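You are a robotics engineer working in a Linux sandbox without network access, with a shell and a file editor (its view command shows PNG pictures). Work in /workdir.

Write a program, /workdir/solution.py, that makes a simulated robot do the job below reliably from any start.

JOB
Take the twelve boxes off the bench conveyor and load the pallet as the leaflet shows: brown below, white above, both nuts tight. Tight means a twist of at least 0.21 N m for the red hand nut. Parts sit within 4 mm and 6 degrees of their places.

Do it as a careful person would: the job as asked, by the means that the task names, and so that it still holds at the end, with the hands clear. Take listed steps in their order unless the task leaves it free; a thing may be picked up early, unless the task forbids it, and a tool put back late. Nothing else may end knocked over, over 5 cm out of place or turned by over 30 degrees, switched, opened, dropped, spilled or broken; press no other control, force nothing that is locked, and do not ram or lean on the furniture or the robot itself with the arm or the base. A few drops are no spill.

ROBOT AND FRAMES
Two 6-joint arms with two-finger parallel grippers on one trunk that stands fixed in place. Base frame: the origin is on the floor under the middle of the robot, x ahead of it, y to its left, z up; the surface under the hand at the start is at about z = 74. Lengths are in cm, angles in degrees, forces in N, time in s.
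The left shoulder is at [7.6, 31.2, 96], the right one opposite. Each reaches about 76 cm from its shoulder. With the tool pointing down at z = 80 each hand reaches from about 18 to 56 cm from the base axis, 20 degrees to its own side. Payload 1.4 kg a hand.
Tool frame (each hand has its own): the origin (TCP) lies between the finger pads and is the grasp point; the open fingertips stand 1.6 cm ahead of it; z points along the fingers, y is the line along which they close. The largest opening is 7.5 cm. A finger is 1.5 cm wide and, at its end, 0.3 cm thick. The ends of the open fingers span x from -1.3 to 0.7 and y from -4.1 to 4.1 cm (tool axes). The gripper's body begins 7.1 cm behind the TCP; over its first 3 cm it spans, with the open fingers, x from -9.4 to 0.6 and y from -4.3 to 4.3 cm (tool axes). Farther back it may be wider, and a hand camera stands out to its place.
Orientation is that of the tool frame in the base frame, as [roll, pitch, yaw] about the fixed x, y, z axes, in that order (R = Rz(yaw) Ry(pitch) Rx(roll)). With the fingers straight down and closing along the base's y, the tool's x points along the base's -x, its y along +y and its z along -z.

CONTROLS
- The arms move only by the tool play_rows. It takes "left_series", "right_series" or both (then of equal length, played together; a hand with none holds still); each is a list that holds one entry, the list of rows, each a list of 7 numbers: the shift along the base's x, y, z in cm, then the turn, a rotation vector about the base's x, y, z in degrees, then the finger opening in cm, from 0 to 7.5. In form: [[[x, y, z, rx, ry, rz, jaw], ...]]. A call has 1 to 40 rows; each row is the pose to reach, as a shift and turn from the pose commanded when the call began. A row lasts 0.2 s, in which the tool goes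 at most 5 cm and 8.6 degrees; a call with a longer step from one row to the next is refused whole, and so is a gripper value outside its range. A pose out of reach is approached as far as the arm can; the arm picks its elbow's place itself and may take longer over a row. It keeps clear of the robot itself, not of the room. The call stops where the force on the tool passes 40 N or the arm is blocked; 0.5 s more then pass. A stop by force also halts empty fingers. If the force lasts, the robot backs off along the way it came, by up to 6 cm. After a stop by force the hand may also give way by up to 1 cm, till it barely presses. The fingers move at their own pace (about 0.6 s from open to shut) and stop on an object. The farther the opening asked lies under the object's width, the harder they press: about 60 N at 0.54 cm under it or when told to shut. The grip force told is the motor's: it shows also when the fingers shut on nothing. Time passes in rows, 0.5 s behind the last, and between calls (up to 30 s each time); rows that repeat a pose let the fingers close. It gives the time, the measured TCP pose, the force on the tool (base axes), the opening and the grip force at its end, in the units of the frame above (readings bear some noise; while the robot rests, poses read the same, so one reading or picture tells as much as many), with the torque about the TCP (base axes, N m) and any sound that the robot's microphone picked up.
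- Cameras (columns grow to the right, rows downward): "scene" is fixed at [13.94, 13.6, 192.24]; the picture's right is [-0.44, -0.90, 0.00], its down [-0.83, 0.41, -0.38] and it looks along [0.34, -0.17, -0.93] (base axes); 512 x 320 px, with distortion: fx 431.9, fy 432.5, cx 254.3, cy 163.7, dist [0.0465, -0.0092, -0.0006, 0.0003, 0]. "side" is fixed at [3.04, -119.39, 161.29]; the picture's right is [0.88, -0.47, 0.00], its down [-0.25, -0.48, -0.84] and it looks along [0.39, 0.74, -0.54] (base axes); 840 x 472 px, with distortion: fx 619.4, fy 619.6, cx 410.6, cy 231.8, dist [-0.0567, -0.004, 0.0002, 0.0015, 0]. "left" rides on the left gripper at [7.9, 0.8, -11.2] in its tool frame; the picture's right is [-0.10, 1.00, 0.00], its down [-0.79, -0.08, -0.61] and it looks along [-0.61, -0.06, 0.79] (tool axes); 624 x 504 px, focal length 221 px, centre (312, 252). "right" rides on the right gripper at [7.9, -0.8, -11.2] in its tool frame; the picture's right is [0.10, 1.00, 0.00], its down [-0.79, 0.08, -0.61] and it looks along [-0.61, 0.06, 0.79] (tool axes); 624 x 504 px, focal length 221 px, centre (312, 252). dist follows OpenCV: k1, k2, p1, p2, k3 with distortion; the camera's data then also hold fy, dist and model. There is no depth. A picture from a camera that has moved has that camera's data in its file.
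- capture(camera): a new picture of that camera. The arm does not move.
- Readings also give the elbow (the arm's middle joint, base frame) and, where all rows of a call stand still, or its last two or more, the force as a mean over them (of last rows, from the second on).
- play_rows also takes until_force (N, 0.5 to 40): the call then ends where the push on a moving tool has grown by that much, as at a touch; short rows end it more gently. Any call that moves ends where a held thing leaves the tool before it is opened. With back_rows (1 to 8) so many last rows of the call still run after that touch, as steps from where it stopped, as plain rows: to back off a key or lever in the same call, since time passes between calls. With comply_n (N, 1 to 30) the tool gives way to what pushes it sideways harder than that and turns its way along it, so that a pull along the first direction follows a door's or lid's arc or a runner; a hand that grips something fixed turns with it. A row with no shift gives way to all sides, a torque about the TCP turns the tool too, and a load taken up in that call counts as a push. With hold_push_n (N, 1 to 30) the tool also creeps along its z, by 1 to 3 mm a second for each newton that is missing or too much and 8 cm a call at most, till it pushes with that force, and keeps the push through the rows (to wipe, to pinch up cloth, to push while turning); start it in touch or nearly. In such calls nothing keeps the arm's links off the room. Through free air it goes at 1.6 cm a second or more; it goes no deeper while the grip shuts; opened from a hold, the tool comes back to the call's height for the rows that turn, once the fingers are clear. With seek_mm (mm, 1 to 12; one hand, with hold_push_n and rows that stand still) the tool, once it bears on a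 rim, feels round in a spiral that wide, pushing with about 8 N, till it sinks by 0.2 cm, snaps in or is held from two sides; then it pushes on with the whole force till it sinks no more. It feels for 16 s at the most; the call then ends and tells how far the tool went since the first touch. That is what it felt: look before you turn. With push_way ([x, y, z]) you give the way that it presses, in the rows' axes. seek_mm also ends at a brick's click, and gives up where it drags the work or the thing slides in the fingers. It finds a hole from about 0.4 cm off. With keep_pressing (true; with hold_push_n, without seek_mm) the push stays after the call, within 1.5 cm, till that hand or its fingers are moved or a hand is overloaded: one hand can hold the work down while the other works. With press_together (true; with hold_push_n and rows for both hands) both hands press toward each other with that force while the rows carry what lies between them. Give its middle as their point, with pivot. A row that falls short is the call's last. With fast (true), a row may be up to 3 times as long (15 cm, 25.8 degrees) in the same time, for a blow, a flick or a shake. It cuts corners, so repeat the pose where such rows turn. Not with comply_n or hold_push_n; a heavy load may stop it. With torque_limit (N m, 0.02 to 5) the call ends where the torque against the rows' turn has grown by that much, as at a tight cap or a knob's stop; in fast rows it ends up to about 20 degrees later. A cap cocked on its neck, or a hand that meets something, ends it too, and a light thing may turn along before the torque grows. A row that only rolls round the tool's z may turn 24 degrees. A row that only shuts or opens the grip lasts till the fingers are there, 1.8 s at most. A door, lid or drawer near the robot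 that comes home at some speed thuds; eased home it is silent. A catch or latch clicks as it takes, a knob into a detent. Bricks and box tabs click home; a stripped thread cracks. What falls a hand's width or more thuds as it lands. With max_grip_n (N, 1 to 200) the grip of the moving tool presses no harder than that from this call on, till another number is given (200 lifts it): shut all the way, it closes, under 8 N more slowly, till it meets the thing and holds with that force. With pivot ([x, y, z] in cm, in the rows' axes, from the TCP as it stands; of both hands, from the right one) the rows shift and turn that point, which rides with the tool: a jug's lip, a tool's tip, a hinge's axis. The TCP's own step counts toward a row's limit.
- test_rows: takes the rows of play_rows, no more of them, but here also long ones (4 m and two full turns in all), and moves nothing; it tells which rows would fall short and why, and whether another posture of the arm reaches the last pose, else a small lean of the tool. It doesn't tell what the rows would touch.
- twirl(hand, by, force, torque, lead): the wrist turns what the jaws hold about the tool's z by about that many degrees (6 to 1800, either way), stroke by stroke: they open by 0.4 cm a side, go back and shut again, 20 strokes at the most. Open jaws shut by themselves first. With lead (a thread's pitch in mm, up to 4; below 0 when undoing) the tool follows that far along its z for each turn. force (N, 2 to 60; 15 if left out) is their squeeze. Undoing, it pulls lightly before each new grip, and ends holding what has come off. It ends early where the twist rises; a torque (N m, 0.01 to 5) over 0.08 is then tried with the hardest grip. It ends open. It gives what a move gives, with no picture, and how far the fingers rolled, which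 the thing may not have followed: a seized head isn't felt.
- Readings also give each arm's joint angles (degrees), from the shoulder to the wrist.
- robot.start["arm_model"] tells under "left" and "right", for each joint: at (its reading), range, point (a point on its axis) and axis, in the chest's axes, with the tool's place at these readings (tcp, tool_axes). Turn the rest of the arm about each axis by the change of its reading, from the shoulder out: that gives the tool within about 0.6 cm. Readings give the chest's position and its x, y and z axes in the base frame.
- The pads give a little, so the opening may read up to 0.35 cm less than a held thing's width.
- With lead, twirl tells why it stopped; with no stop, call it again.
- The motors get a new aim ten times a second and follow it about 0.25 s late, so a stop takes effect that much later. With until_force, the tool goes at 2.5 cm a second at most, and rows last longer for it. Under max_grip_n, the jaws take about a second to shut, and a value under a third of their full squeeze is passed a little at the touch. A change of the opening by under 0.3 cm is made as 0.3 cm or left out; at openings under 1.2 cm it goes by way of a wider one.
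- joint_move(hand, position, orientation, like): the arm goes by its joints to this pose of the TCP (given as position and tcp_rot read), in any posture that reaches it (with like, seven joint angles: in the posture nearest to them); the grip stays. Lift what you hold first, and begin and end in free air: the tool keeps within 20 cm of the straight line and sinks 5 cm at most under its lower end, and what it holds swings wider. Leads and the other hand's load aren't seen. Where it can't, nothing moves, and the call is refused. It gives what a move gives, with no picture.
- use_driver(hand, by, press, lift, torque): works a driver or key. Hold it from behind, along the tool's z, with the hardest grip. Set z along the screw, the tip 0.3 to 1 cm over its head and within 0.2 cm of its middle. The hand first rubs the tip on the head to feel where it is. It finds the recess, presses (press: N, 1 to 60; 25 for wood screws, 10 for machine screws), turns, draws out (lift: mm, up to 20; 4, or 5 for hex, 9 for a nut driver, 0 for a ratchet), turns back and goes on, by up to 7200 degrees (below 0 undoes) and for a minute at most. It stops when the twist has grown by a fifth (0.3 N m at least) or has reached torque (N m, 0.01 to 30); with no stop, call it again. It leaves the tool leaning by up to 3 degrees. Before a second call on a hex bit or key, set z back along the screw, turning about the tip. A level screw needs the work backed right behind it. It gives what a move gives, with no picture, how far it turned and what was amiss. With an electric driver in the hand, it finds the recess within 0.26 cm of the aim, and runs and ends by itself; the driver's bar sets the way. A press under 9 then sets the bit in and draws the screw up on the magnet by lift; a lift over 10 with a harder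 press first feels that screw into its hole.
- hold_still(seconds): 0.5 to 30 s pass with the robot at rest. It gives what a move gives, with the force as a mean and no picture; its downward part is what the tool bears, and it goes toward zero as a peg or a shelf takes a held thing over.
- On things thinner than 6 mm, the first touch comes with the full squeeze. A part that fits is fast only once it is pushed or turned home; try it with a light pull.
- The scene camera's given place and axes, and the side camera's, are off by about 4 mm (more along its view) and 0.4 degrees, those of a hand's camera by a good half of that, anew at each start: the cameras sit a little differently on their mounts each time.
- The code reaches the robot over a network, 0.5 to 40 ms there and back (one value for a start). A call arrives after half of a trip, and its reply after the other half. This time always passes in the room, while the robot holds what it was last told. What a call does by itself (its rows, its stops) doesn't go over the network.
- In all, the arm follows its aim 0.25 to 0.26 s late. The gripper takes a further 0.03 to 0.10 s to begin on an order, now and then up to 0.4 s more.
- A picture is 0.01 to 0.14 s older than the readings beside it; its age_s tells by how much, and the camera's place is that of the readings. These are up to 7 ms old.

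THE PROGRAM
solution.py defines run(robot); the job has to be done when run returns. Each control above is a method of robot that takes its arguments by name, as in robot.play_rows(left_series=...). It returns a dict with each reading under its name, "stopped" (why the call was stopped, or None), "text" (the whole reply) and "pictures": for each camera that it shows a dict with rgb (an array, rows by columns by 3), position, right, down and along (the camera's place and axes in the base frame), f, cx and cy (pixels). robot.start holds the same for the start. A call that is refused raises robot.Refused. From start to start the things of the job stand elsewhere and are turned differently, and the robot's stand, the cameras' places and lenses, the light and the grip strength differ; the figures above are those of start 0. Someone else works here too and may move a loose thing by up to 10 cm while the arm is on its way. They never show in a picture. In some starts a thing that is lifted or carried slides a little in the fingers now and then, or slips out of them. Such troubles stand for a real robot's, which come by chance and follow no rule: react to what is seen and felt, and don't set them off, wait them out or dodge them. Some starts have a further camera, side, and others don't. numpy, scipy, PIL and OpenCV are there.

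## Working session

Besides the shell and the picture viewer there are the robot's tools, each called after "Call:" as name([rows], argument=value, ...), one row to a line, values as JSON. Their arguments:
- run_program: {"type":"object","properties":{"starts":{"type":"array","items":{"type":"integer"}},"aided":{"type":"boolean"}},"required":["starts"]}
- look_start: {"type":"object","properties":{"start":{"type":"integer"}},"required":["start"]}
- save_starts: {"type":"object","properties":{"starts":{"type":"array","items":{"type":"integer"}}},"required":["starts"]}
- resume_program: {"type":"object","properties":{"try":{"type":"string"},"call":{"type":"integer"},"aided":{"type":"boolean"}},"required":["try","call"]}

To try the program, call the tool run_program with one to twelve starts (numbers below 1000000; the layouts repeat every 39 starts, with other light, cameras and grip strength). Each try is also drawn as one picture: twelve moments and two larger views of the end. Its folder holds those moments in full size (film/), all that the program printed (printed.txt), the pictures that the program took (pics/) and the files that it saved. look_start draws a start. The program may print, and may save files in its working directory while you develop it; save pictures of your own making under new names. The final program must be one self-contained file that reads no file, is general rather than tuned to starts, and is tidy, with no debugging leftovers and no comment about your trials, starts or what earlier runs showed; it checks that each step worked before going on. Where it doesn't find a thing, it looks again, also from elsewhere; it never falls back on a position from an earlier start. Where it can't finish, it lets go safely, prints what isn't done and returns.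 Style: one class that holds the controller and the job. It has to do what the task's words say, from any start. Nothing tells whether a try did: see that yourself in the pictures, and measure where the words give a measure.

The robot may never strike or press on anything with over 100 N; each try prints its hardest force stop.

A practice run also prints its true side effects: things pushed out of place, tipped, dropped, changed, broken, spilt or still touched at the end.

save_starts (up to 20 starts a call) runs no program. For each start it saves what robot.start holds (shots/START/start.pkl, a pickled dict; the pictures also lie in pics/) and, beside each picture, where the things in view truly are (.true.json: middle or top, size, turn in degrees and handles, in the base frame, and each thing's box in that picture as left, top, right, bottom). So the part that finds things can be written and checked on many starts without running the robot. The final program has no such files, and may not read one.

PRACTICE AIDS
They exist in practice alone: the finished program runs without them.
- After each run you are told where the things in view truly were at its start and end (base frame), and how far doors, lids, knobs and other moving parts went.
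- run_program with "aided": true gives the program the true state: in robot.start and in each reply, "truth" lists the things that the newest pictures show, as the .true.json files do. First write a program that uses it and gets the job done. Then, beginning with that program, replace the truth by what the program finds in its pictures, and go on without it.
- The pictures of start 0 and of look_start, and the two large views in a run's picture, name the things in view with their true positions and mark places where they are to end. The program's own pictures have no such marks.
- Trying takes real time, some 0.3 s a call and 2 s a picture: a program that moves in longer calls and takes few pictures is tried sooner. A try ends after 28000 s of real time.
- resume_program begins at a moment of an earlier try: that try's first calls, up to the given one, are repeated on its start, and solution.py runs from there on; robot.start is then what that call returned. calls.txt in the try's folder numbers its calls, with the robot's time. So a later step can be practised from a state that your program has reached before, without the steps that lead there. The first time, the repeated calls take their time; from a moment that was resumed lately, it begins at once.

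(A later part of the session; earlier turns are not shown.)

```bash
cd /workdir/src; cat p4_model.py
```

```text
# ------------------------------------------------------------------------------------- controller

BOXES = [f"{colour} box {k}" for colour in ("brown", "white") for k in range(1, 7)]
POSTS, NUTS = [f"post {k}" for k in range(1, 5)], ["nut 1", "nut 2"]
# Standard deviations of a pose: shift along, and turn about, the axes of what it rests on.
FOUND = (0.6, 0.6, 0.03, 0.15, 0.15, 4)
SET_DOWN = (0.3, 0.3, 0.1, 1.5, 1.5, 3)
JOSTLED = (0.1, 0.1, 0, 0, 0, 0.4)
IN_GRIP = (0.25, 0.06, 0.25, 0.6, 2.5, 0.6)
SLID = (0.4, 0.02, 0.4, 0.3, 5, 0.5)
STRAYED = (0.8, 0.8, 0.3, 4, 4, 7)
JOINT_ERRORS = {"offset": (0.5, 0.7, 0.7, 3.5, 3, 3), "sag": (0, 0.5, 0.7, 2.5, 1.2, 0), "play": 0}

FAIR, GOOD = 0.35, 0.56    # fits of a part to a picture: it is probably there; it surely is
HOVER = 3.6    # how far above a grip the hand stops to look
DETOUR = 12    # the cost of an extra move, in the units of strain
PINCH = 0.8    # the fingers' ends hold a part about this far ahead of the TCP
TILTS = np.arange(-56, 33, 8)    # of the tool about its closing line; below 0 the camera is underneath
GRIP_FORCE = {"brown": 30, "white": 30, "post": 40, "nut": 40, "plate": 200, "lid": 200, "pallet": 200}
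CUBE_TURNS = pose(Rotation.create_group("O").as_matrix().round())


def kind_of(name):
    return name.split()[0]


def backed(tools, distance):
    """Tool poses drawn upward without a step along the closing line."""
    up = (0, 0, 1) - tools[..., :3, 1] * tools[..., 2, 1, None]
    return pose(p=distance * up / norm(up, axis=-1, keepdims=True)) @ tools


def pitched(tools, angle):
    """Tool poses leant along the closing line, about the fingertips."""
    tips = tools @ shift(z=FINGER[0][0])
    turn = angle * np.cross(tools[..., :3, 1], (0, 0, 1))
    return moved(tips, np.concatenate([0 * turn, turn], -1)) @ shift(z=-FINGER[0][0])


def symmetries(kind):
    """The turns after which a part fills the same place."""
    turns = spin(z=np.arange(0, 360, {"post": 90, "nut": 15}.get(kind, 180)))
    if kind in ("post", "nut"):
        return np.vstack([turns, shift(z=SIZE[kind][2]) @ spin(x=180) @ turns])
    return turns


class PalletLoader:
    """The model of the bench, the control of the arms, and the job."""

    def __init__(self, robot):
        self.robot = robot
        self.random = np.random.default_rng(0)
        self.parts = []                     # things whose place is known
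        self.parent, self.local = {}, {}    # every frame's pose in its parent frame
        self.error = {}                     # joint errors: constant, from gravity, and from play
        self.slot, self.covariance = {}, np.zeros((0, 0))
        self.joints, self.reading, self.opening = {}, {}, {}
        self.done = {}                      # parts on the pallet, with their seats
        for hand in SIDE:
            self.put(hand + " base", np.eye(4), (2.5, 2.5, 1.2, 0.5, 0.9, 0.5))
            self.parent[hand] = hand + " base"
            for source, spread in JOINT_ERRORS.items():
                self.error[hand, source] = np.zeros(6)
                self.doubt((hand, source), spread)
            # Whatever the errors, in mid-workspace the fingertips lie close to where they are read.
            self.joints[hand] = np.array([-15 * SIDE[hand], 35, 85, 60, 0, 0])
            self.local[hand] = forward(hand, self.joints[hand])
            rows = solve(twist_basis(self.world(hand)), self.leverage(hand))[:3]
            linked = rows @ self.covariance
            self.covariance -= linked.T @ solve(linked @ rows.T + 0.6 ** 2 * np.eye(3), linked)
        self.take_reply(robot.start, SIDE)
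        self.command, self.jaw = dict(self.reading), dict.fromkeys(SIDE, FULL_OPENING)
        self.trim = {hand: np.zeros(6) for hand in SIDE}

    # ---- the model: frames with uncertain poses

    def world(self, name):
        return np.eye(4) if name is None else self.world(self.parent[name]) @ self.local[name]

    def put(self, name, T, spread, parent=None):
        """Take a frame to be at T from now on, fixed to its parent."""
        self.parent[name], self.local[name] = parent, inverse(self.world(parent)) @ T
        self.doubt(name, spread, afresh=True)
        if kind_of(name) in MESHES and name not in self.parts:
            self.parts.append(name)

    def doubt(self, name, spread, afresh=False):
        """Add to the uncertainty of a frame or of a set of joint errors."""
        if name not in self.slot:
            self.slot[name] = slice(len(self.covariance), len(self.covariance) + 6)
            self.covariance = np.pad(self.covariance, (0, 6))
        slot = self.slot[name]
        if afresh:
            self.covariance[slot] = self.covariance[:, slot] = 0
        axes = np.kron(np.eye(2), self.local.get(name, np.eye(4))[:3, :3])
        self.covariance[slot, slot] += axes.T * np.square(spread) @ axes

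    def leverage(self, name):
        """Motion of a frame about the origin per unit of each of the filter's unknowns."""
        if name is None:
            return np.zeros((6, len(self.covariance)))
        result, T = self.leverage(self.parent[name]), self.world(name)
        if name in SIDE:
            by_joint = twist_basis(pose(p=T[:3, 3])) @ jacobian(name, self.joints[name])
            result[:, self.slot[name, "offset"]] = result[:, self.slot[name, "play"]] = by_joint
            result[:, self.slot[name, "sag"]] = by_joint * gravity_load(name, self.joints[name])
        else:
            result[:, self.slot[name]] = twist_basis(T)
        return result

    def correct(self, change):
        for name, slot in self.slot.items():
            if name in self.error:
                self.error[name] = self.error[name] + change[slot]
            else:
                self.local[name] = self.local[name] @ moved(np.eye(4), change[slot])
        for hand in SIDE:
            self.local[hand] = forward(hand, self.posture(hand))

    def joint_error(self, hand, joints):
        sag = self.error[hand, "sag"] * gravity_load(hand, joints)
        return self.error[hand, "offset"] + self.error[hand, "play"] + sag

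    def posture(self, hand):
        """The true joint angles."""
        return self.joints[hand] + self.joint_error(hand, self.joints[hand])

    def take_reply(self, reply, hands_moved):
        for hand, side in SIDE.items():
            turn = Rotation.from_euler("xyz", reply[hand + "_tcp_rot"], degrees=True)
            self.reading[hand] = pose(turn.as_matrix(), reply[hand + "_position"])
            self.joints[hand] = backward(hand, self.reading[hand])
            if np.isnan(self.joints[hand]).any():
                a = reply[hand + "_joint angles"]
                self.joints[hand] = np.array([-side * a[0], a[1], a[3], a[4], side * (a[5] - 90), -side * a[6]])
            self.opening[hand] = reply[hand + "_opening"]
            if hand in hands_moved:
                slot = self.slot[hand, "play"]
                self.error[hand, "play"] = 0.8 * self.error[hand, "play"]
                self.covariance[slot] *= 0.8
                self.covariance[:, slot] *= 0.8
                self.doubt((hand, "play"), (0.09, 0.05, 0.05, 0.15, 0.15, 0.15))
            self.local[hand] = forward(hand, self.posture(hand))

    def rides_on(self, name, frame):
        return name is not None and (name == frame or self.rides_on(self.parent[name], frame))

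    def load(self, hand):
        """What the hand holds, or None."""
        return next((name for name in self.parts if self.parent[name] == hand), None)

    def solids(self, without=(), extra=()):
        """Blocks to keep clear of, as clearance takes them; extra is a list of (kind, pose)."""
        things = [(kind_of(name), self.world(name)) for name in self.parts
                  if not any(self.rides_on(name, other) for other in without)]
        blocks = []
        for kind, T in things + [("trunk", np.eye(4))] + list(extra):
            into = inverse(T).astype(np.float32)
            for x, y, a, b, low, high in SOLIDS[kind]:
                middle, size = np.float32([[x, y, (low + high) / 2], [a, b, high - low]])[..., None]
                blocks.append((into[:3, :3], into[:3, 3:] - middle, size / 2))
        return blocks

    def ground(self, places, without=()):
        """Height of the uppermost broad surface at each place (x, y)."""
        height = np.full(len(places), BENCH_TOP)
        for name in self.parts:
            T = self.world(name)
            if kind_of(name) not in ("leaflet", "nut", "post") and T[2, 2] > 0.98 and not any(self.rides_on(name, n) for n in (*without, *SIDE)):
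                _, _, a, b, _, top = SOLIDS[kind_of(name)][0]
                over = (np.abs((places - T[:2, 3]) @ T[:2, :2]) < (a / 2, b / 2)).all(1)
                height[over] = np.maximum(height[over], T[2, 3] + top)
        return height

    # ---- seeing

    def snap(self, camera):
        """A new picture, undistorted, with a mask of where the robot is not in the way."""
        picture = self.robot.capture(camera=camera)["pictures"][camera]
        focal = np.array([picture["f"], picture.get("fy", picture["f"])])
        centre = np.array([picture["cx"], picture["cy"]]) - 0.5
        rgb = np.asarray(picture["rgb"], np.uint8)
        if np.any(picture.get("dist", 0)):
            matrix = np.vstack([np.c_[np.diag(focal), centre], (0, 0, 1)])
            rgb = cv2.undistort(rgb, matrix, np.array(picture["dist"], float))
        frame = camera + " camera"
        if frame not in self.local:
            u, _, v = np.linalg.svd(np.c_[picture["right"], picture["down"], picture["along"]])
            spread, parent = ((0.2, 0.3), camera) if camera in SIDE else ((0.6, 0.4), None)
            self.put(frame, pose(u @ v, picture["position"]), np.repeat(spread, 3), parent)
        if camera in SIDE:
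            rgb = rgb[:int(centre[1] + 0.36 * focal[1]) // 2 * 2]    # below this is the gripper's body
        view = Record(frame=frame, eye=self.world(frame), rgb=neutralized(rgb), focal=focal, centre=centre)
        view.clear = self.robot_mask(view) == 0
        drawing = self.draw(view)
        ids = drawing.ids[::2, ::2] * view.clear
        if ids.any():    # the exposure varies: make the picture as bright as the model
            view.rgb *= np.median(drawing.colours.sum(1)[ids[ids > 0]] / (view.rgb[ids > 0].sum(1) + 1))
        return view

    def robot_mask(self, view):
        mask = np.zeros(view.rgb.shape[:2], np.uint8)
        for hand in SIDE:
            T, half = self.world(hand), self.opening[hand] / 2
            if self.parent[view.frame] == hand:
                hulls = [[(x, side * y, z) for z, back, t in FINGER for x in (back, 0.78) for y in (half, half + t)]
                         for side in (-1, 1)]
                hulls = [hull[k:k + 8] for hull in hulls for k in range(0, len(hull) - 4, 4)]
                for hull in hulls + [rectangle(-4.3, 0, 10.2, 2 * half + 4.8, -5.9)]:
                    pixels = project(view, carry(T, np.array(hull))).astype(np.int32)
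                    cv2.fillConvexPoly(mask, cv2.convexHull(pixels), 1)
            else:
                middles, radii = self.arm_spheres(hand, self.posture(hand), self.opening[hand])
                depths = carry(inverse(view.eye), middles)[:, 2]
                for pixel, radius, depth in zip(project(view, middles).astype(int).tolist(), radii, depths):
                    if depth > 5:
                        cv2.circle(mask, pixel, int((radius + 0.7) / depth * view.focal[0]), 1, -1)
        return cv2.dilate(mask, np.ones((11, 11)), borderValue=1)

    def draw(self, view):
        view.eye = self.world(view.frame)
        return render(view, [(MESHES[kind_of(name)], self.world(name)) for name in self.parts])

    def track(self, view):
        """Correct the model by a picture. Tells how well each part in view fits where the model has it."""
        prior, change, eye = self.covariance, np.zeros(len(self.covariance)), self.leverage(view.frame)
        unsure = np.trace((eye @ prior @ eye.T)[3:, 3:]) > 2.5 ** 2
        for reach in (40, 14, 12, 5, 3) if unsure else (12, 5, 3):
            drawing = self.draw(view)
            edges, drawn = edge_points(view, drawing), paint(view, drawing, 10 + 4 * reach)
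            count = np.bincount(edges.owner, minlength=len(self.parts))
            step, covariance, verdicts, view.support = -change, prior, {}, 0
            view.fit = {}  # DEV
            if count.sum() == 0:
                break
            if reach > 12:
                slope = -edges.slope @ eye
                matrix, evidence = slope.T @ slope, slope.T @ align_pictures(view, drawn, edges, reach)
                step += prior @ solve(len(slope) * np.eye(len(prior)) + matrix @ prior, evidence - matrix @ step)
                count[:] = 0
            else:
                match_edges(view, drawn, edges, reach)
            for number in np.argsort(-count)[:np.count_nonzero(count >= 6)]:
                name, own, surfaces = self.parts[number], edges.owner == number, drawing.owner == number
                if name in ("bench", "leaflet"):
                    continue
                basis = twist_basis(self.world(name))
                rows = solve(basis, self.leverage(name) - self.leverage(view.frame))
                looseness = np.repeat((0.15, 0.4) if name == "conveyor" else (0.025, 0.12), 3)
                expected, spread = rows @ step, rows @ covariance @ rows.T + np.diag(looseness ** 2)
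                matrix, evidence, agreement = fit_motion(edges.slope[own] @ basis, edges.shifts[own],
                                                         edges.merit[own], expected, spread, reach, self.random)
                telling = np.where(edges.beyond[own] == number, (edges.contrast[own] / 8).clip(0, 1) ** 2, 1)
                outline = weakest_agreement(agreement, edges.normal[own] * telling[:, None] ** 0.5)
                if reach > 3 or name == "conveyor":
                    outline = 1.5 * np.average(agreement, weights=telling)
                colour = np.average([1, *drawing.likeness[surfaces]], weights=[8, *drawing.area[surfaces]])
                view.fit[name] = (count[number], outline, colour, edges.uv[own], agreement)  # DEV
                view.support += (agreement - 0.5).sum()
                fit = outline * (colour > 0.35 or name == "rack")    # the narrow rack's colour is blurred
                if not 0 < fit < FAIR or count[number] >= 25 or agreement.mean() < 0.1:
                    verdicts[name] = fit
                if fit > FAIR:
                    gain = covariance @ rows.T @ np.linalg.inv(np.eye(6) + matrix @ spread)
                    step = step + gain @ (evidence - matrix @ expected)
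                    covariance = covariance - gain @ matrix @ rows @ covariance
            self.correct(step)
            change += step
        self.covariance = (covariance + covariance.T) / 2
        load = [name for name in verdicts if self.rides_on(name, "pallet")]
        if load:    # little shows of a loaded pallet, so it is judged together with its load
            verdicts["pallet"] = np.average([verdicts[name] for name in load],
                                            weights=[count[self.parts.index(name)] for name in load])
        return verdicts

    def scattered(self, name, region, attitudes=np.eye(4)[None], count=30000):
        """Random poses in which a part would rest in a region, given as (pose, length, width)."""
        frame, length, width = region
        x, y, yaw = self.random.uniform(-0.5, 0.5, (3, count)) * np.c_[[length, width, 180]]
        places, k = carry(frame, vector(x, y, 0)), self.random.integers(len(attitudes), size=count)
        corners = hull_points(kind_of(name), 100) if name != "rack" else np.zeros((1, 3))
        attitudes = attitudes @ pose(p=-corners.mean(0))
        places[:, 2] = self.ground(places[:, :2], [name]) - carry(attitudes, corners)[k, :, 2].min(1)
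        return pose(p=places) @ spin(z=yaw) @ attitudes[k]

    def candidates(self, view, name, poses, spread):
        """The few poses that fit a part best to a picture, found by varying the given ones."""
        faces = body(kind_of(name))
        middle, colour = np.vstack([faces[0][0], faces[1][0]]).mean(0), np.array(PAINTS[faces[0][1]])
        others = [other for other in self.parts if not self.rides_on(other, name)]
        view.eye = self.world(view.frame)
        drawing = render(view, [(MESHES[kind_of(other)], self.world(other)) for other in others])
        twins = [number for number, other in enumerate(others) if kind_of(other) == kind_of(name)]
        fresh = view.clear & ~np.isin(drawing.owner, twins)[drawing.ids[::2, ::2]]
        colour_maps = np.dstack([likeness(view.rgb, k * colour, GLARE.get(faces[0][1], 0)) for k in (1, SHADE)])
        colour_maps = np.pad(np.where(fresh[..., None], colour_maps, 0.25)[1:-1, 1:-1], ((1, 1), (1, 1), (0, 0)))
        slopes = gradients(view.rgb, 0.8) * view.clear[..., None]
        maps = [np.ascontiguousarray(layers, np.float32) for layers in (colour_maps, *np.dsplit(slopes, 2))]
        middles = carry(poses, middle[None])
        lively = cv2.GaussianBlur(norm(slopes, axis=2), (0, 0), 8) ** 0.3
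        promise = sample(maps[0].max(2) * lively, project(view, middles))[:, 0]
        promise *= self.random.uniform(0.7, 1, len(poses)) * (clearance(middles, 0, self.solids([name, "bench"])) > 0)
        poses = poses[np.argsort(-promise)[:5000]]
        for stride in (2, 1.4, 1, 0.5, 0.25, 0):
            scores = resemblance(view, faces[:2] if name in NUTS else faces, poses, *maps)
            order, centred = np.argsort(-scores), poses @ pose(p=middle)
            # Keep the best of each neighbourhood, so that one spot does not crowd out the others.
            marks = np.c_[centred[:, :3, 3], np.abs(poses[:, :3, :3]) @ SIZE.get(kind_of(name), (0, 0, 0)) / 2]
            best = order[np.sort(np.unique(marks[order] // 1.5, axis=0, return_index=True)[1])[:20]]
            steps = stride * spread * self.random.normal(size=(50, len(best), 6))
            poses = np.vstack([poses[best], *(moved(centred[best], steps) @ pose(p=-middle))])
        view.scores = scores[best[:3]]  # DEV
        apart = norm(marks[best, None] - marks[best], axis=2) > 1
        return [poses[n] for n, k in enumerate(best) if scores[k] > 0.2 and apart[n, :n].all()][:4]

    def remembered(self):
        return [part.copy() for part in (self.parts, self.parent, self.local, self.error, self.slot, self.covariance)]

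    def recall(self, memory):
        self.parts, self.parent, self.local, self.error, self.slot, self.covariance = [part.copy() for part in memory]

    def best_fit(self, view, name, poses, spread, parent=None):
        """Try a part in several poses, and enter it where it fits a picture best. Tells how well."""
        before = self.remembered()
        best = Record(support=-np.inf, fit=0, memory=before)
        for T in poses:
            self.put(name, T, spread, parent)
            if name in BOXES and not parent:
                self.doubt(name, (0, 0, 0.08, 1, 1, 0))    # it may sit on a rail
            if name == "rack":
                for fixture, place in FURNITURE.items():
                    self.put(fixture, T @ shift(*place), (0.2, 0.2, 0.02, 0.05, 0.05, 0.2), name)
                for post, slot in zip(POSTS, RACK_SLOTS):
                    self.put(post, T @ shift(*slot, 0.45), (0.04, 0.04, 0.04, 0.5, 0.5, 2), name)
            verdicts = self.track(view)
            if self.parent[view.frame] is None:    # from afar a nut or a post shows too few edges to judge by
                verdicts = dict.fromkeys(NUTS + POSTS, GOOD) | verdicts
            fit = min(verdicts.get(part, 0) for part in [name] + POSTS * (name == "rack"))
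            if fit > FAIR and view.support > best.support:
                best = Record(support=view.support, fit=fit, memory=self.remembered())
            self.recall(before)
            if best.fit >= GOOD:
                break
        self.recall(best.memory)
        return best.fit

    def spot(self, view, name, poses, spread=FOUND):
        """Search a picture for a part around the given poses, and enter it in the model if it is there."""
        return self.best_fit(view, name, self.candidates(view, name, poses, np.array(spread)), spread)
```

```bash
cd /workdir/src; cat p5_move.py p6_plan.py
```

```text
    # ---- moving

    def reach_for(self, hand, tools):
        """True joint angles for true tool poses, and the strain of those postures."""
        joints = backward(hand, inverse(self.world(hand + " base")) @ tools)
        return joints, np.maximum(strain(joints), strain(joints - self.error[hand, "offset"]))

    def nearly(self, hand, tool):
        """The posture for a tool pose; if need be, with the tool leant a little about the fingertips."""
        for lean in range(13):
            x, y = lean * circle(0, 0, 1, 0)[:12 if lean else 1, :2].T
            tips = moved(tool @ shift(z=FINGER[0][0]), np.c_[np.zeros((len(x), 3)), x, y, 0 * x])
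            joints, effort = self.reach_for(hand, tips @ shift(z=-FINGER[0][0]))
            if np.isfinite(effort.min()):
                return joints[effort.argmin()]
        raise RuntimeError(f"a pose is out of the {hand} arm's reach")

    def tool_at(self, hand, joints):
        return self.world(hand + " base") @ forward(hand, joints)

    def arm_spheres(self, hand, joints, opening):
        base, spheres = self.world(hand + " base"), gripper_spheres(hand, opening)
        tool, links = arm_links(hand, joints)
        middles = np.concatenate([carry(base @ tool, spheres[:, :3]), carry(base, links)], -2)
        return middles, np.r_[spheres[:, 3], np.full(links.shape[-2], 5)]

    def gaps(self, hand, joints, opening, solids):
        """Clearance of the arm, and of what it holds, in each posture."""
        gaps, name = clearance(*self.arm_spheres(hand, joints, opening), solids), self.load(hand)
        if name:
            hull = carry(self.tool_at(hand, joints) @ self.local[name], hull_points(kind_of(name)))
            gaps = np.minimum(gaps, clearance(hull, 0, solids))
        return gaps

    def route(self, hand, goal, opening):
        """Postures on a short and roomy way to a tool pose, and the clearance at each."""
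        def length(a, b):
            return norm((a - b) * (0.9, 0.8, 0.6, 0.4, 0.3, 0.22), axis=-1)

        def toll(gap):
            return 1 + 60 * np.exp(-gap.clip(-2) / 0.7)

        solids = self.solids(without=[hand])
        ends = np.array([self.posture(hand), self.nearly(hand, goal)])
        for count in (40, 200):
            # Waypoints: above each end, and with the arm raised somewhere between them.
            rise = self.random.uniform(1.3, 4.2, (count, 1, 1)) ** 2
            away = rise * self.random.normal((0, 0, 1), (0.3, 0.3, 0), (count, 2, 3))
            away[:3] = vector(0, 0, [[3], [7], [12]])
            above, _ = self.reach_for(hand, pose(p=away) @ self.tool_at(hand, ends))
            between = ends[0] + self.random.uniform(-0.2, 1.2, (count, 1)).clip(0, 1) * (ends[1] - ends[0])
            between += self.random.uniform((-6, -40, -20, -20, -8, -8), (6, 0, 25, 10, 8, 8), (count, 6))
            nodes = np.vstack([above.reshape(-1, 6), between])
            nodes = np.vstack([ends, nodes[np.isfinite(strain(nodes - self.error[hand, "offset"]))]])
            room = self.gaps(hand, nodes, opening, solids)
            tolls, stretches = toll(room), {}
            cost = length(nodes[:, None], nodes) * (1.2 + (tolls[:, None] + tolls) / 6) + tolls[:, None] + tolls
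            cost[0, 1] = 1e-3
            while True:    # stretches are only examined once they lie on the cheapest way
                previous, way = dijkstra(cost, indices=0, return_predecessors=True)[1], [1]
                while way[0]:
                    way.insert(0, previous[way[0]])
                legs = list(zip(way, way[1:]))
                if all(leg in stretches for leg in legs):
                    break
                for a, b in set(legs) - set(stretches):
                    path = np.linspace(nodes[a], nodes[b], int(length(nodes[a], nodes[b]) / 1.3) + 3)
                    stretches[a, b] = np.c_[path, self.gaps(hand, path, opening, solids)][1:]
                    cost[a, b] = 4 + length(nodes[a], nodes[b]) * toll(stretches[a, b][:, 6]).mean()
            path = np.vstack([np.r_[ends[0], room[0]]] + [stretches[leg] for leg in legs])
            if path[:, 6].min() > min(room[0], room[1], 0.8) - 0.3:
                return path[:, :6], path[:, 6]
        raise RuntimeError(f"the {hand} arm has no clear way")

    def play(self, hand, postures, jaw=None, hold=0, **options):
        """Take the arm through true postures, a row each, allowing for joint errors and friction."""
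        if jaw is not None:
            self.jaw[hand] = min(jaw, FULL_OPENING)
        postures = np.reshape(postures, (-1, 6))
        lead = FRICTION_LAG * np.tanh(np.diff(postures, axis=0, prepend=[self.posture(hand)]) / 0.2)
        rows = [self.command[hand]]
        for aim in forward(hand, postures - self.joint_error(hand, postures) + self.trim[hand] + lead):
            step = difference(rows[-1], aim)
            count = int(max(norm(step[:3]) / 4.9, norm(step[3:]) / 8.4)) + 1
            rows += list(moved(rows[-1], np.linspace(0, step, count + 1)[1:]))
        rows = np.array(rows[1:] + rows[-1:] * hold)
        for chunk in np.array_split(rows, (len(rows) + 39) // 40):
            series = np.c_[difference(self.command[hand], chunk), np.full(len(chunk), self.jaw[hand])]
            reply = self.robot.play_rows(**{hand + "_series": [series.tolist()]}, **options)
            self.take_reply(reply, [hand])
            self.command[hand] = self.reading[hand] if reply["stopped"] else chunk[-1]
            if reply["stopped"]:
                raise RuntimeError(f"the {hand} arm was stopped: {reply['stopped']}")
        return reply

    def retrim(self, hand, wanted):
        """Learn from where the free arm has come to rest; small misses are mostly chance."""
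        miss = (wanted - self.posture(hand)).clip(-3, 3)
        self.trim[hand] = (self.trim[hand] + miss * (0.3 + 0.6 * np.abs(miss).clip(0, 1))).clip(-5, 5)

    def travel(self, hand, goal, jaw=None):
        """Go to a tool pose round whatever is in the way; slowly where there is little room."""
        path, gaps = self.route(hand, goal, max(self.opening[hand], jaw or 0))
        tools = forward(hand, path)
        steps = difference(tools[:-1], tools[1:])
        steps = np.maximum(norm(steps[:, :3], axis=1), 0.56 * norm(steps[:, 3:], axis=1)) + 1e-6
        done = np.cumsum(steps) - steps / 2
        speed = np.minimum((1 + 0.8 * gaps[1:]).clip(1, 4.5), np.sqrt(0.5 + 2.5 * np.minimum(done, steps.sum() - done)))
        clock = np.r_[0, np.cumsum(steps / speed)]
        ticks = np.linspace(0, clock[-1], int(clock[-1]) + 2)[1:]
        self.play(hand, np.column_stack([np.interp(ticks, clock, joint) for joint in path.T]), jaw, hold=1)
        self.retrim(hand, path[-1])

    def glide(self, hand, *goals, pace=1.0, free=True, **options):
        """Go through tool poses in straight lines, pace cm a row; free means that nothing is touched."""
        tools = [self.world(hand)]
        for goal in goals:
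            step = difference(tools[-1], goal)
            count = int(max(norm(step[:3]), 0.2 * norm(step[3:])) / pace) + 1
            tools += list(moved(tools[-1], np.linspace(0, step, count + 1)[1:]))
        path = [self.nearly(hand, tool) for tool in tools[1:]]
        self.play(hand, path, **options)
        if free:
            self.retrim(hand, path[-1])

    def settle(self, hand, goal, tolerance, pace=1.0):
        """Glide to a tool pose and correct until the hand is that close to it."""
        for _ in range(5):
            self.glide(hand, goal, pace=pace)
            if norm(difference(self.world(hand), goal)[:3] * (1, 1, 0.6)) < tolerance:
                break

    def park(self, hand):
        """Put an arm beside the trunk. A move by joints makes its commanded pose known again."""
        rest = np.array([92 * SIDE[hand], -15, 100, 75, 0, 0])
        if np.abs(self.posture(hand) - rest).max() > 10:
            self.travel(hand, self.tool_at(hand, rest))
            angles = Rotation.from_matrix(self.command[hand][:3, :3]).as_euler("xyz", degrees=True)
            self.take_reply(self.robot.joint_move(hand=hand, position=self.command[hand][:3, 3].tolist(),
                                                  orientation=angles.tolist()), [hand])
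            self.trim[hand] = np.zeros(6)

    def peer_at(self, hand, point, distance=27):
        """Bring a hand's camera over a point, from a side that the arm finds easy, and take a picture."""
        self.park(OTHER[hand])
        bearing = heading(point - SHOULDER[hand]) + self.random.uniform(-70, 70, 300)
        slant = self.random.uniform(20, 60, 300)
        eyes = pose(p=point) @ spin(z=bearing) @ spin(y=-slant) @ shift(z=distance)
        tools = eyes @ spin(y=CAMERA_SLANT) @ DOWN @ pose(p=-CAMERA_PLACE)
        joints, cost = self.reach_for(hand, tools)
        usable = np.flatnonzero(np.isfinite(cost))
        if len(usable):
            usable = usable[self.gaps(hand, joints[usable], FULL_OPENING, self.solids(without=[hand])) > 4]
        if not len(usable):
            raise RuntimeError(f"the {hand} camera cannot be brought there")
        self.travel(hand, tools[usable[(cost + slant / 15)[usable].argmin()]], FULL_OPENING)
        return self.look(hand)

    # ---- planning grips

    def grips(self, name):
        """Ways to grip a part as it lies: tool poses in its frame, with their widths and costs."""
        kind, T, options = kind_of(name), self.world(name), {}
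        size = np.array(HANDLE.get(kind, SIZE[kind]))
        floor = SOLIDS[kind][0][5] if kind in HANDLE else 0
        upright = (T @ CUBE_TURNS)[:, 2, 2]
        for frame in CUBE_TURNS[upright > upright.max() - 1e-6]:
            length, width, height = size @ np.abs(frame[:3, :3])
            if width > (2 if kind in HANDLE else 6):
                continue
            for yaw, along, tilt, depth in product(range(0, 90, 15 if kind == "nut" else 90),
                                                   (0, -1.2, 1.2, -2.4, 2.4, -3.5, 3.5), TILTS, (0.9, 1.7)):
                lowest = floor + 0.3 + 0.82 * np.cos(np.radians(tilt)) + 0.78 * abs(np.sin(np.radians(tilt)))
                level = max(height - depth, lowest)
                if abs(along) <= max(0, length / 2 - 1.5):
                    cost = (tilt / 25) ** 2 + (along / (0.8 if kind in HANDLE else 1.8)) ** 2 + 3 * (1.7 - depth)
                    options[frame.tobytes(), yaw, along, tilt, level] = (
                        frame, yaw, along, level - height / 2, tilt, width, cost)
        frame, yaw, along, level, tilt, width, cost = map(np.array, zip(*options.values()))
        pinch = shift(z=size[2] / 2) @ frame @ spin(z=yaw) @ shift(along, 0, level)
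        return Record(tools=pinch @ spin(y=tilt) @ DOWN @ shift(z=-PINCH), width=width, cost=cost)

    def stances(self, hand, tools, raised, width, solids):
        """Cost of working at each tool pose, coming from the raised one, and the best opening there."""
        joints, effort = self.reach_for(hand, np.stack([tools, raised]))
        cost, opening = np.full(len(tools), np.inf), np.zeros(len(tools))
        for size, slack in product(np.unique(width), (0.6, 1.3, 2.2)):
            k = np.flatnonzero(np.isfinite(effort.sum(0)) & (width == size))
            if len(k) and size + slack <= FULL_OPENING:
                gap = clearance(*self.arm_spheres(hand, joints[:, k], size + slack), solids).min(0)
                total = effort[:, k].mean(0) + 12 * np.exp(-gap / 0.3) + 8 * np.exp(-slack / 0.6)
                better = (total < cost[k]) & (gap > 0)
                cost[k[better]], opening[k[better]] = total[better], size + slack
        return cost, opening

    def pick_costs(self, hand, name, grips, T, without=()):
        """For each grip: the cost of taking the part from the pose T, and the best pitch and opening.

        A pitched tool reaches farther; the part rights itself between the fingers as they close.
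        """
        kind, rows = kind_of(name), []
        solids = self.solids([name, *without], [(kind, T)] if kind in HANDLE else [])
        for pitch in (0, -7, 7, -14, 14, -20, 20, -26, 26, -32, 32)[:11 if name in BOXES or kind in HANDLE else 3]:
            raise_by = 1.6 * abs(np.radians(pitch)) * (kind in HANDLE)
            tools = shift(z=raise_by) @ pitched(T @ grips.tools, pitch)
            width = grips.width + abs(np.radians(pitch)) * (2.5 if kind in HANDLE else 3.7)
            cost, opening = self.stances(hand, tools, backed(tools, HOVER), width, solids)
            rows.append((cost + (pitch / 7) ** 2 + 2 * (pitch != 0), opening, inverse(T) @ tools))
        cost, opening, approach = map(np.array, zip(*rows))
        best = cost.argmin(0), np.arange(cost.shape[1])
        return cost[best] + grips.cost, approach[best], opening[best]

    def place_costs(self, hand, name, grips, seat):
        """For each grip: the cost of putting the part in a seat, and the best turn of it and opening."""
        turns, extra = symmetries(kind_of(name)), 0
        if name in BOXES:    # it may go in leaning a little, lower edge first
            lean = np.repeat((0, -4, 4, -8, 8, -12, 12), len(turns))
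            turns = shift(z=np.radians(np.abs(lean)) * BOX[1] / 2) @ spin(x=lean) @ np.tile(turns, (7, 1, 1))
            extra = (np.abs(lean) + (lean / 3) ** 2)[:, None]
        tools = (self.world(seat.parent) @ seat.local @ turns[:, None] @ grips.tools).reshape(-1, 4, 4)
        cost, opening = self.stances(hand, tools, shift(z=seat.entry + 1.5) @ tools,
                                     np.tile(grips.width, len(turns)), self.solids([name]))
        cost = cost.reshape(len(turns), -1) + extra
        best = cost.argmin(0), np.arange(cost.shape[1])
        return cost[best], turns[best[0]], opening.reshape(cost.shape)[best]

    def best_move(self, name, seat, T=None, without=()):
        """The easiest way for one hand to take a part (from the pose T, if given) to a seat."""
        grips, moves = self.grips(name), []
        for hand in SIDE:
            cost, approach, opening = self.pick_costs(hand, name, grips, self.world(name) if T is None else T, without)
            k = np.flatnonzero(np.isfinite(cost))
            if seat and len(k):
                cost[k] += self.place_costs(hand, name, Record(tools=grips.tools[k], width=grips.width[k]), seat)[0]
            k = cost.argmin()
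            moves.append(Record(cost=cost[k], hand=hand, name=name, seat=seat, grip=grips.tools[k],
                                width=grips.width[k], approach=approach[k], opening=opening[k]))
        return min(moves, key=lambda move: move.cost)

    def free_spots(self, name, keep_clear=()):
        """Poses on the bench or the belt where a part could be set down as it is turned now."""
        kind, attitude = kind_of(name), pose(levelled(self.world(name))[:3, :3])
        hull = hull_points(kind)
        attitude = spin(z=-heading(attitude[:3, int(abs(attitude[2, 0]) > 0.5)])) @ attitude
        points = carry(attitude, hull)
        attitude = shift(*-points.mean(0)[:2], -points[:, 2].min()) @ attitude
        x, y, yaw = self.random.uniform(-0.5, 0.5, (3, 4000)) * np.c_[[*BENCH_SIZE, 360]]
        lanes = shift(*np.meshgrid(np.arange(-16.5, 10, 1.5), (-6.1, 6.1)), BELT).reshape(-1, 4, 4) @ spin(z=90)
        spots = np.vstack([self.world("bench") @ shift(x, y) @ spin(z=yaw), self.world("conveyor") @ lanes]) @ attitude
        points = carry(spots, hull)
        on_bench = (np.abs(carry(inverse(self.world("bench")), points)[..., :2]) < np.array(BENCH_SIZE) / 2 - 1.5)
        spots, points = spots[on_bench.all((1, 2))], points[on_bench.all((1, 2))]
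        free = clearance(points + (0, 0, 1.2), 0, self.solids([name])) > 0.8
        return spots[free & (clearance(points, 0, self.solids([name, "bench", "conveyor"], keep_clear)) > 1.5)]

    def move_aside(self, name, seat=None, keep_clear=()):
        """The easiest move of a part to a free spot, from which it can go on to the seat."""
        grips, spots = self.grips(name), self.free_spots(name, keep_clear)
        coming, going = [], []
        for hand in SIDE:
            effort = self.reach_for(hand, shift(z=HOVER) @ spots[:, None] @ grips.tools)[1]
            coming.append((effort + self.pick_costs(hand, name, grips, self.world(name))[0]).min(1))
            going.append((effort + grips.cost + (self.place_costs(hand, name, grips, seat)[0] if seat else 0)).min(1))
        bound, best = np.min(coming, 0) + np.min(going, 0), Record(cost=np.inf)
        for _ in range(10):
            k = bound.argmin()
            if bound[k] + 2 >= best.cost:
                break
            move = self.best_move(name, Record(parent=None, local=spots[k], entry=0))
            if move.cost < best.cost:
                move.cost += self.best_move(name, seat, spots[k]).cost
                best = min(best, move, key=lambda option: option.cost)
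            bound[norm(spots[:, :3, 3] - spots[k, :3, 3], axis=1) < 1.4] = np.inf
        return best

    def next_move(self, names, seat):
        """What to do next to get one of these parts into a seat: go there, go halfway, or make room."""
        def cheapest(moves):
            return min(moves, key=lambda move: move.cost)

        best = cheapest([self.best_move(name, seat) for name in names])
        if best.cost < DETOUR + 10:
            return best
        pick = cheapest([self.best_move(name, None) for name in names])
        if pick.cost + DETOUR < best.cost:
            relay = self.move_aside(pick.name, seat)
            relay.cost += DETOUR
            best = cheapest([best, relay])
        loose = [other for other in self.parts if other in BOXES + POSTS + NUTS and self.parent[other] is None]
        for name, other in product(names, loose):
            T = self.world(name)
            if other != name and pick.cost > DETOUR and norm(self.world(other)[:3, 3] - T[:3, 3]) < 14:
                if self.best_move(name, None, without=[other]).cost + DETOUR / 2 < pick.cost:
                    around = [(kind_of(name), shift(x) @ T) for x in (-9, -6, -3, 0)]
                    clearing = self.move_aside(other, keep_clear=around)
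                    if np.isfinite(clearing.cost):
                        return clearing
        if np.isinf(best.cost):
            raise RuntimeError(f"no arm can bring {names[0]} to its place")
        return best
```

```bash
cd /workdir/src; cat p7_hands.py p9_job.py devtail.py x1.py x2.py
```

```text
    # ---- finding things

    def sought(self, name):
        """The region in which a part is searched for."""
        if name == "rack":
            return shift(40), 70, 140
        if name in BOXES and name not in self.local:
            return self.world("conveyor"), *BELT_SIZE
        return self.world("bench"), *BENCH_SIZE

    def find(self, names):
        """Find parts in the scene picture, or else with the hands' cameras from several places."""
        for hand in SIDE:
            self.park(hand)
        view = self.snap("scene")
        for name in names:
            if not self.spot(view, name, self.scattered(name, self.sought(name))):
                print("not in the scene picture:", name)

    def look(self, hand):
        """Correct the model by a picture of a hand's camera. If nothing fits, the arm's errors are to blame."""
        def in_line(verdicts):
            fits = [fit > FAIR for name, fit in verdicts.items() if self.parent[name] in (None, "rack")]
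            return len(fits) < 3 or np.mean(fits) > 0.5

        view, before = self.snap(hand), self.remembered()
        view.verdicts = self.track(view)
        if not in_line(view.verdicts):
            self.recall(before)
            self.doubt((hand, "offset"), np.array(JOINT_ERRORS["offset"]) / 2)
            view.verdicts = self.track(view)
            say('  REALIGN', in_line(view.verdicts))  # DEV
            if not in_line(view.verdicts):
                self.recall(before)
                raise RuntimeError(f"the {hand} camera does not see what it should")
        return view

    def calibrate(self, hand, points):
        """Learn an arm's errors from pictures of the parts around some points."""
        for point in points:
            for _ in range(4):
                try:
                    self.peer_at(hand, point)
                    break
                except RuntimeError as trouble:
                    print(trouble)

    def confirm(self, hand, *names):
        """Look with a hand's camera, and make sure where these parts are."""
        view = self.look(hand)
        say('  look', {n: np.round(view.fit[n][:3], 2).tolist() for n in names if n in view.fit}, 'bad', [n for n in view.verdicts if view.verdicts[n] < FAIR])  # DEV
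        for name in names:
            fit, T = view.verdicts.get(name, GOOD), self.world(name)
            if fit < GOOD and self.parent[name] == hand:
                slides = self.random.normal(size=(12, 6)) * SLID * np.linspace(0, 2, 12)[:, None] ** 0.5
                fit = self.best_fit(view, name, self.world(hand) @ moved(np.eye(4), slides) @ self.local[name], SLID, hand)
            elif fit < 0.45:
                nearby = self.scattered(name, (pose(p=T[:3, 3]), 24, 24), pose(levelled(T)[None, :3, :3]))
                fit = self.best_fit(view, name, [T] + self.candidates(view, name, nearby, np.array(FOUND)), FOUND, self.parent[name])
            say('  REFIT', name, fit, difference(T, self.world(name))) if fit != view.verdicts.get(name, GOOD) else None  # DEV
            if fit < FAIR:
                raise RuntimeError(f"{name} is not where it was")

    # ---- picking and placing

    def close_on(self, hand, name, width):
        """Shut the fingers, and make sure that they have met something."""
        self.glide(hand, self.world(hand), jaw=0, hold=2, free=False, max_grip_n=GRIP_FORCE[kind_of(name)])
        say('  closed', self.opening[hand])  # DEV
        if self.opening[hand] < width - 0.6:
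            raise RuntimeError(f"the fingers missed {name}")

    def let_go(self, hand, opening):
        """Ease off, open the fingers and draw them clear."""
        self.glide(hand, self.world(hand), free=False)
        self.trim[hand] = self.trim[hand].clip(-0.3, 0.3)
        self.glide(hand, self.world(hand), jaw=opening, hold=1, free=False)
        name = self.load(hand)
        if name:
            self.put(name, self.world(name), SET_DOWN)
        self.glide(hand, backed(self.world(hand), HOVER), pace=1.2, hold=1)

    def pick(self, move):
        hand, name = move.hand, move.name
        self.park(OTHER[hand])
        for _ in range(3):
            above = backed(self.world(name) @ move.approach, HOVER)
            self.travel(hand, above, move.opening)
            self.doubt(name, JOSTLED)
            self.confirm(hand, name)
            target = self.world(name) @ move.approach
            if norm(difference(above, backed(target, HOVER)) * (1, 1, 1, 0.15, 0.15, 0.15)) < 1:
                break
        self.glide(hand, backed(target, HOVER - 0.5), target)
        say('  at grip', difference(target, self.world(hand)))  # DEV
        if norm(difference(target, self.world(hand))[:3]) > 0.3:
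            self.glide(hand, target)
        if norm(difference(target, self.world(hand))[:3]) > 0.7:
            raise RuntimeError(f"the fingers do not get round {name}")
        self.close_on(hand, name, move.width)
        as_it_stood = inverse(self.world(hand)) @ self.world(name)
        # Closing squares the part with the fingers and centres it between them.
        miss = difference(np.eye(4), inverse(target) @ self.world(hand)) * (1, 0, 1, 0, 1, 0)
        self.put(name, self.world(hand) @ inverse(move.grip @ moved(np.eye(4), miss)), IN_GRIP, hand)
        self.glide(hand, backed(target, HOVER), hold=1)
        if self.opening[hand] > move.width + 0.3:
            self.put(name, self.world(hand) @ as_it_stood, STRAYED, hand)
        was = self.local[name]  # DEV
        self.confirm(hand, name)
        say('  lifted', self.opening[hand], 'in hand', difference(was, self.local[name]), 'trim', self.trim[hand])  # DEV

    def place(self, hand, name, seat):
        held = Record(tools=inverse(self.local[name])[None], width=np.array([self.opening[hand]]))
        (cost,), (turn,), (opening,) = self.place_costs(hand, name, held, seat)
        if np.isinf(cost):
            raise RuntimeError(f"{name} cannot be placed as it is held")
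        say('  place', cost, difference(np.eye(4), turn), opening)  # DEV

        def aim(height, x=0, y=0):
            return shift(x, y, height) @ self.world(seat.parent) @ seat.local @ turn @ inverse(self.local[name])

        def offset():
            return difference(self.world(seat.parent) @ seat.local @ turn, self.world(name))

        self.travel(hand, aim(seat.entry + 1.5))
        for attempt in range(12):
            self.doubt(name, np.array(SLID) / 2)
            was = self.local[name]  # DEV
            self.confirm(hand, name, *filter(None, [seat.parent]))
            say('  hover', offset(), 'slid', difference(was, self.local[name]))  # DEV
            if seat.entry:
                self.settle(hand, aim(seat.entry + 0.6), 0.25 if name in BOXES else 0.15)
                say('  settled', offset())  # DEV
            self.glide(hand, aim(seat.entry - 1), pace=0.5, free=False)
            say('  down', offset())  # DEV
            if offset()[2] > max(0.15, seat.entry - 0.4) and seat.entry:
                angles = np.arange(14) + self.random.uniform(0, 7)
                radii = np.r_[np.linspace(0.15, 0.5, 13), 0]
                self.glide(hand, *aim(seat.entry - 1, radii * np.cos(angles), radii * np.sin(angles)), free=False)
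                say('  wiggled', offset())  # DEV
            if offset()[2] < max(0.15, seat.entry - 0.4) or not seat.entry:
                break
            self.glide(hand, aim(seat.entry + 0.8), hold=1)
            self.doubt(seat.parent, JOSTLED)
        else:
            raise RuntimeError(f"{name} does not go in")
        if seat.entry > 1:
            self.glide(hand, aim(-1), free=False)
            say('  home', offset())  # DEV
        self.let_go(hand, opening)
        if seat.parent:
            self.doubt(seat.parent, JOSTLED)
        self.put(name, self.world(seat.parent) @ seat.local, SET_DOWN, seat.parent)
        self.confirm(hand, name)

    def sits(self, name, seat):
        """Whether a part is seen to be in a seat."""
        places = self.world(seat.parent) @ seat.local @ symmetries(kind_of(name))
        off = difference(places, self.world(name))
        off = off[norm(off[:, 3:], axis=1).argmin()]
        say('  sits', name, off) if norm(off[:3]) < 3 else None  # DEV
        return norm(off[:2]) < 0.33 and abs(off[2]) < 0.22 and norm(off[3:5 if name in NUTS else 6]) < 4.5

    def fill(self, seat, names):
        """Bring one of these parts into a seat on the pallet."""
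        for _ in range(6):
            move = self.next_move([name for name in names if name not in self.done], seat)
            say('MOVE', move.hand, move.name, self.world(move.name)[:2, 3], '->', move.seat.parent, move.seat.local[:2, 3], 'cost', move.cost, 'grip', move.grip[:3, 3], move.grip[:3, 2], 'pitch', norm(difference(move.grip, move.approach)[3:]), 'open', move.opening)  # DEV
            self.pick(move)
            self.place(move.hand, move.name, move.seat)
            if self.sits(move.name, seat):
                self.done[move.name] = seat
                return
        raise RuntimeError(f"{kind_of(names[0])} does not get into its place")

    # ---- the job

    def survey(self):
        """Find everything on the bench, and calibrate the arms on it."""
        self.put("bench", shift(50, 0, BENCH_TOP + ROD_TOP + 1), 0.1)    # until then, stay above all of it
        for hand in SIDE:
            self.park(hand)
        self.put("bench", shift(50, 0, BENCH_TOP), 0.1)
        self.find(["rack"])
        self.find(["pallet", "plate", "lid"] + NUTS + BOXES)
        self.calibrate("left", carry(self.world("conveyor"), np.array([(0, -6, 8), (-8, -12, 8)])))
        self.calibrate("right", carry(self.world("rack"), np.array([(10, -18, 3), (10, 0, 5)])))

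    def seats(self):
        """The steps of the leaflet in order: seats on the pallet, each with the parts that fit it."""
        def seat(place, height, entry, parent="pallet"):
            return Record(parent=parent, local=shift(*place, height), entry=entry)

        T = self.world("pallet")
        pockets, sockets, rods = (sorted(places, key=lambda p: -(T[:2, :2] @ p) @ (1, 0.1))
                                  for places in (POCKETS, SOCKETS, RODS))
        return ([(seat(p, DECK, POCKET_DEPTH), BOXES[:6]) for p in pockets]
                + [(seat((0, 0), PLATE_LEVEL, ROD_TOP - PLATE_LEVEL), ["plate"])]
                + [(seat(p, SIZE["plate"][2], POCKET_DEPTH, "plate"), BOXES[6:]) for p in pockets]
                + [(seat(p, DECK, SOCKET_DEPTH), POSTS) for p in sockets]
                + [(seat((0, 0), LID_LEVEL, ROD_TOP - LID_LEVEL), ["lid"])]
                + [(seat(p, LID_LEVEL + SIZE["lid"][2], ROD_TOP - LID_LEVEL - SIZE["lid"][2]), NUTS) for p in rods])


import pickle as _pk, time as _time, copy as _copy, traceback as _tb
np.set_printoptions(precision=2, suppress=True, linewidth=200)
LOG, TXT, NOW = [], [], dict(t=0, n=0, reply=None)
def say(*a): TXT.append(f"{NOW['t']:.0f} #{NOW['n']} " + ' '.join(str(np.round(x, 2)) if isinstance(x, (float, np.ndarray)) else str(x) for x in a))
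_print = print
def print(*a): say('PRINT', *a); _print(f"{NOW['t']:.0f}s", *a)
class Spy:
    def __init__(s, robot): s.r, s.start, s.Refused = robot, robot.start, robot.Refused; NOW['reply'] = robot.start; NOW['t'] = robot.start.get('time', 0)
    def __getattr__(s, name):
        def call(**kw):
            r = getattr(s.r, name)(**kw); NOW['n'] += 1
            if name == 'capture':
                st = {k: _copy.deepcopy(v) for k, v in vars(s.owner).items() if k != 'robot'}
                p = dict(r['pictures'][kw['camera']]); p['rgb'] = cv2.imencode('.png', p['rgb'][:340])[1]
                LOG.append(dict(kind='pic', cam=kw['camera'], pic=p, state=st, truth=r.get('truth'), t=NOW['t'], n=NOW['n']))
            else:
                NOW['t'], NOW['reply'] = r['time'], r
                LOG.append(dict(kind='move', name=name, kw=kw, reply={k: v for k, v in r.items() if k != 'pictures'}, t=NOW['t'], n=NOW['n']))
                extra = [l for l in r['text'].split('\n') if not l.startswith(('time', 'left_', 'right_', 'chest')) and 'joints allow' not in l]
                if extra: say('ROBOT', extra)
            return r
        return call
def dev_run(robot, job):
    spy = Spy(robot); L = spy.owner = PalletLoader(spy); t0 = _time.time()
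    try: job(L)
    except Exception as e: print(repr(e), [(f.name, f.lineno) for f in _tb.extract_tb(e.__traceback__)][2:])
    _print('wall', round(_time.time() - t0), 'cpu', round(_time.process_time()))
    open('log.txt', 'w').write('\n'.join(TXT) + '\n'); _pk.dump(LOG, open('log.pkl', 'wb'))
def job(L):
    L.put('bench', shift(50, 0, 90), 0.1)
    for h in SIDE: L.park(h)
    L.parts.remove('bench'); L.snap('scene')
    po = max([t['centre'] for t in LOG[-1]['truth'] if 'post' in t['name']], key=lambda c: c[1]); x, y = po[0], po[1] - 7.8
    L.put('bench', shift(50, 0, 88), 0.1)
    for h, p in (('right', (x + 10, y - 5, 80)), ('right', (x + 10, y - 30, 80)), ('left', (x + 14, y + 27, 84)), ('left', (x + 10, y + 8, 82))):
        try: L.peer_at(h, np.array(p), 32)
        except RuntimeError as e: print(e)
def run(robot): dev_run(robot, job)
def job(L):
    L.survey()
    for seat, names in L.seats()[:19]:
        L.fill(seat, names)
def run(robot): dev_run(robot, job)
```

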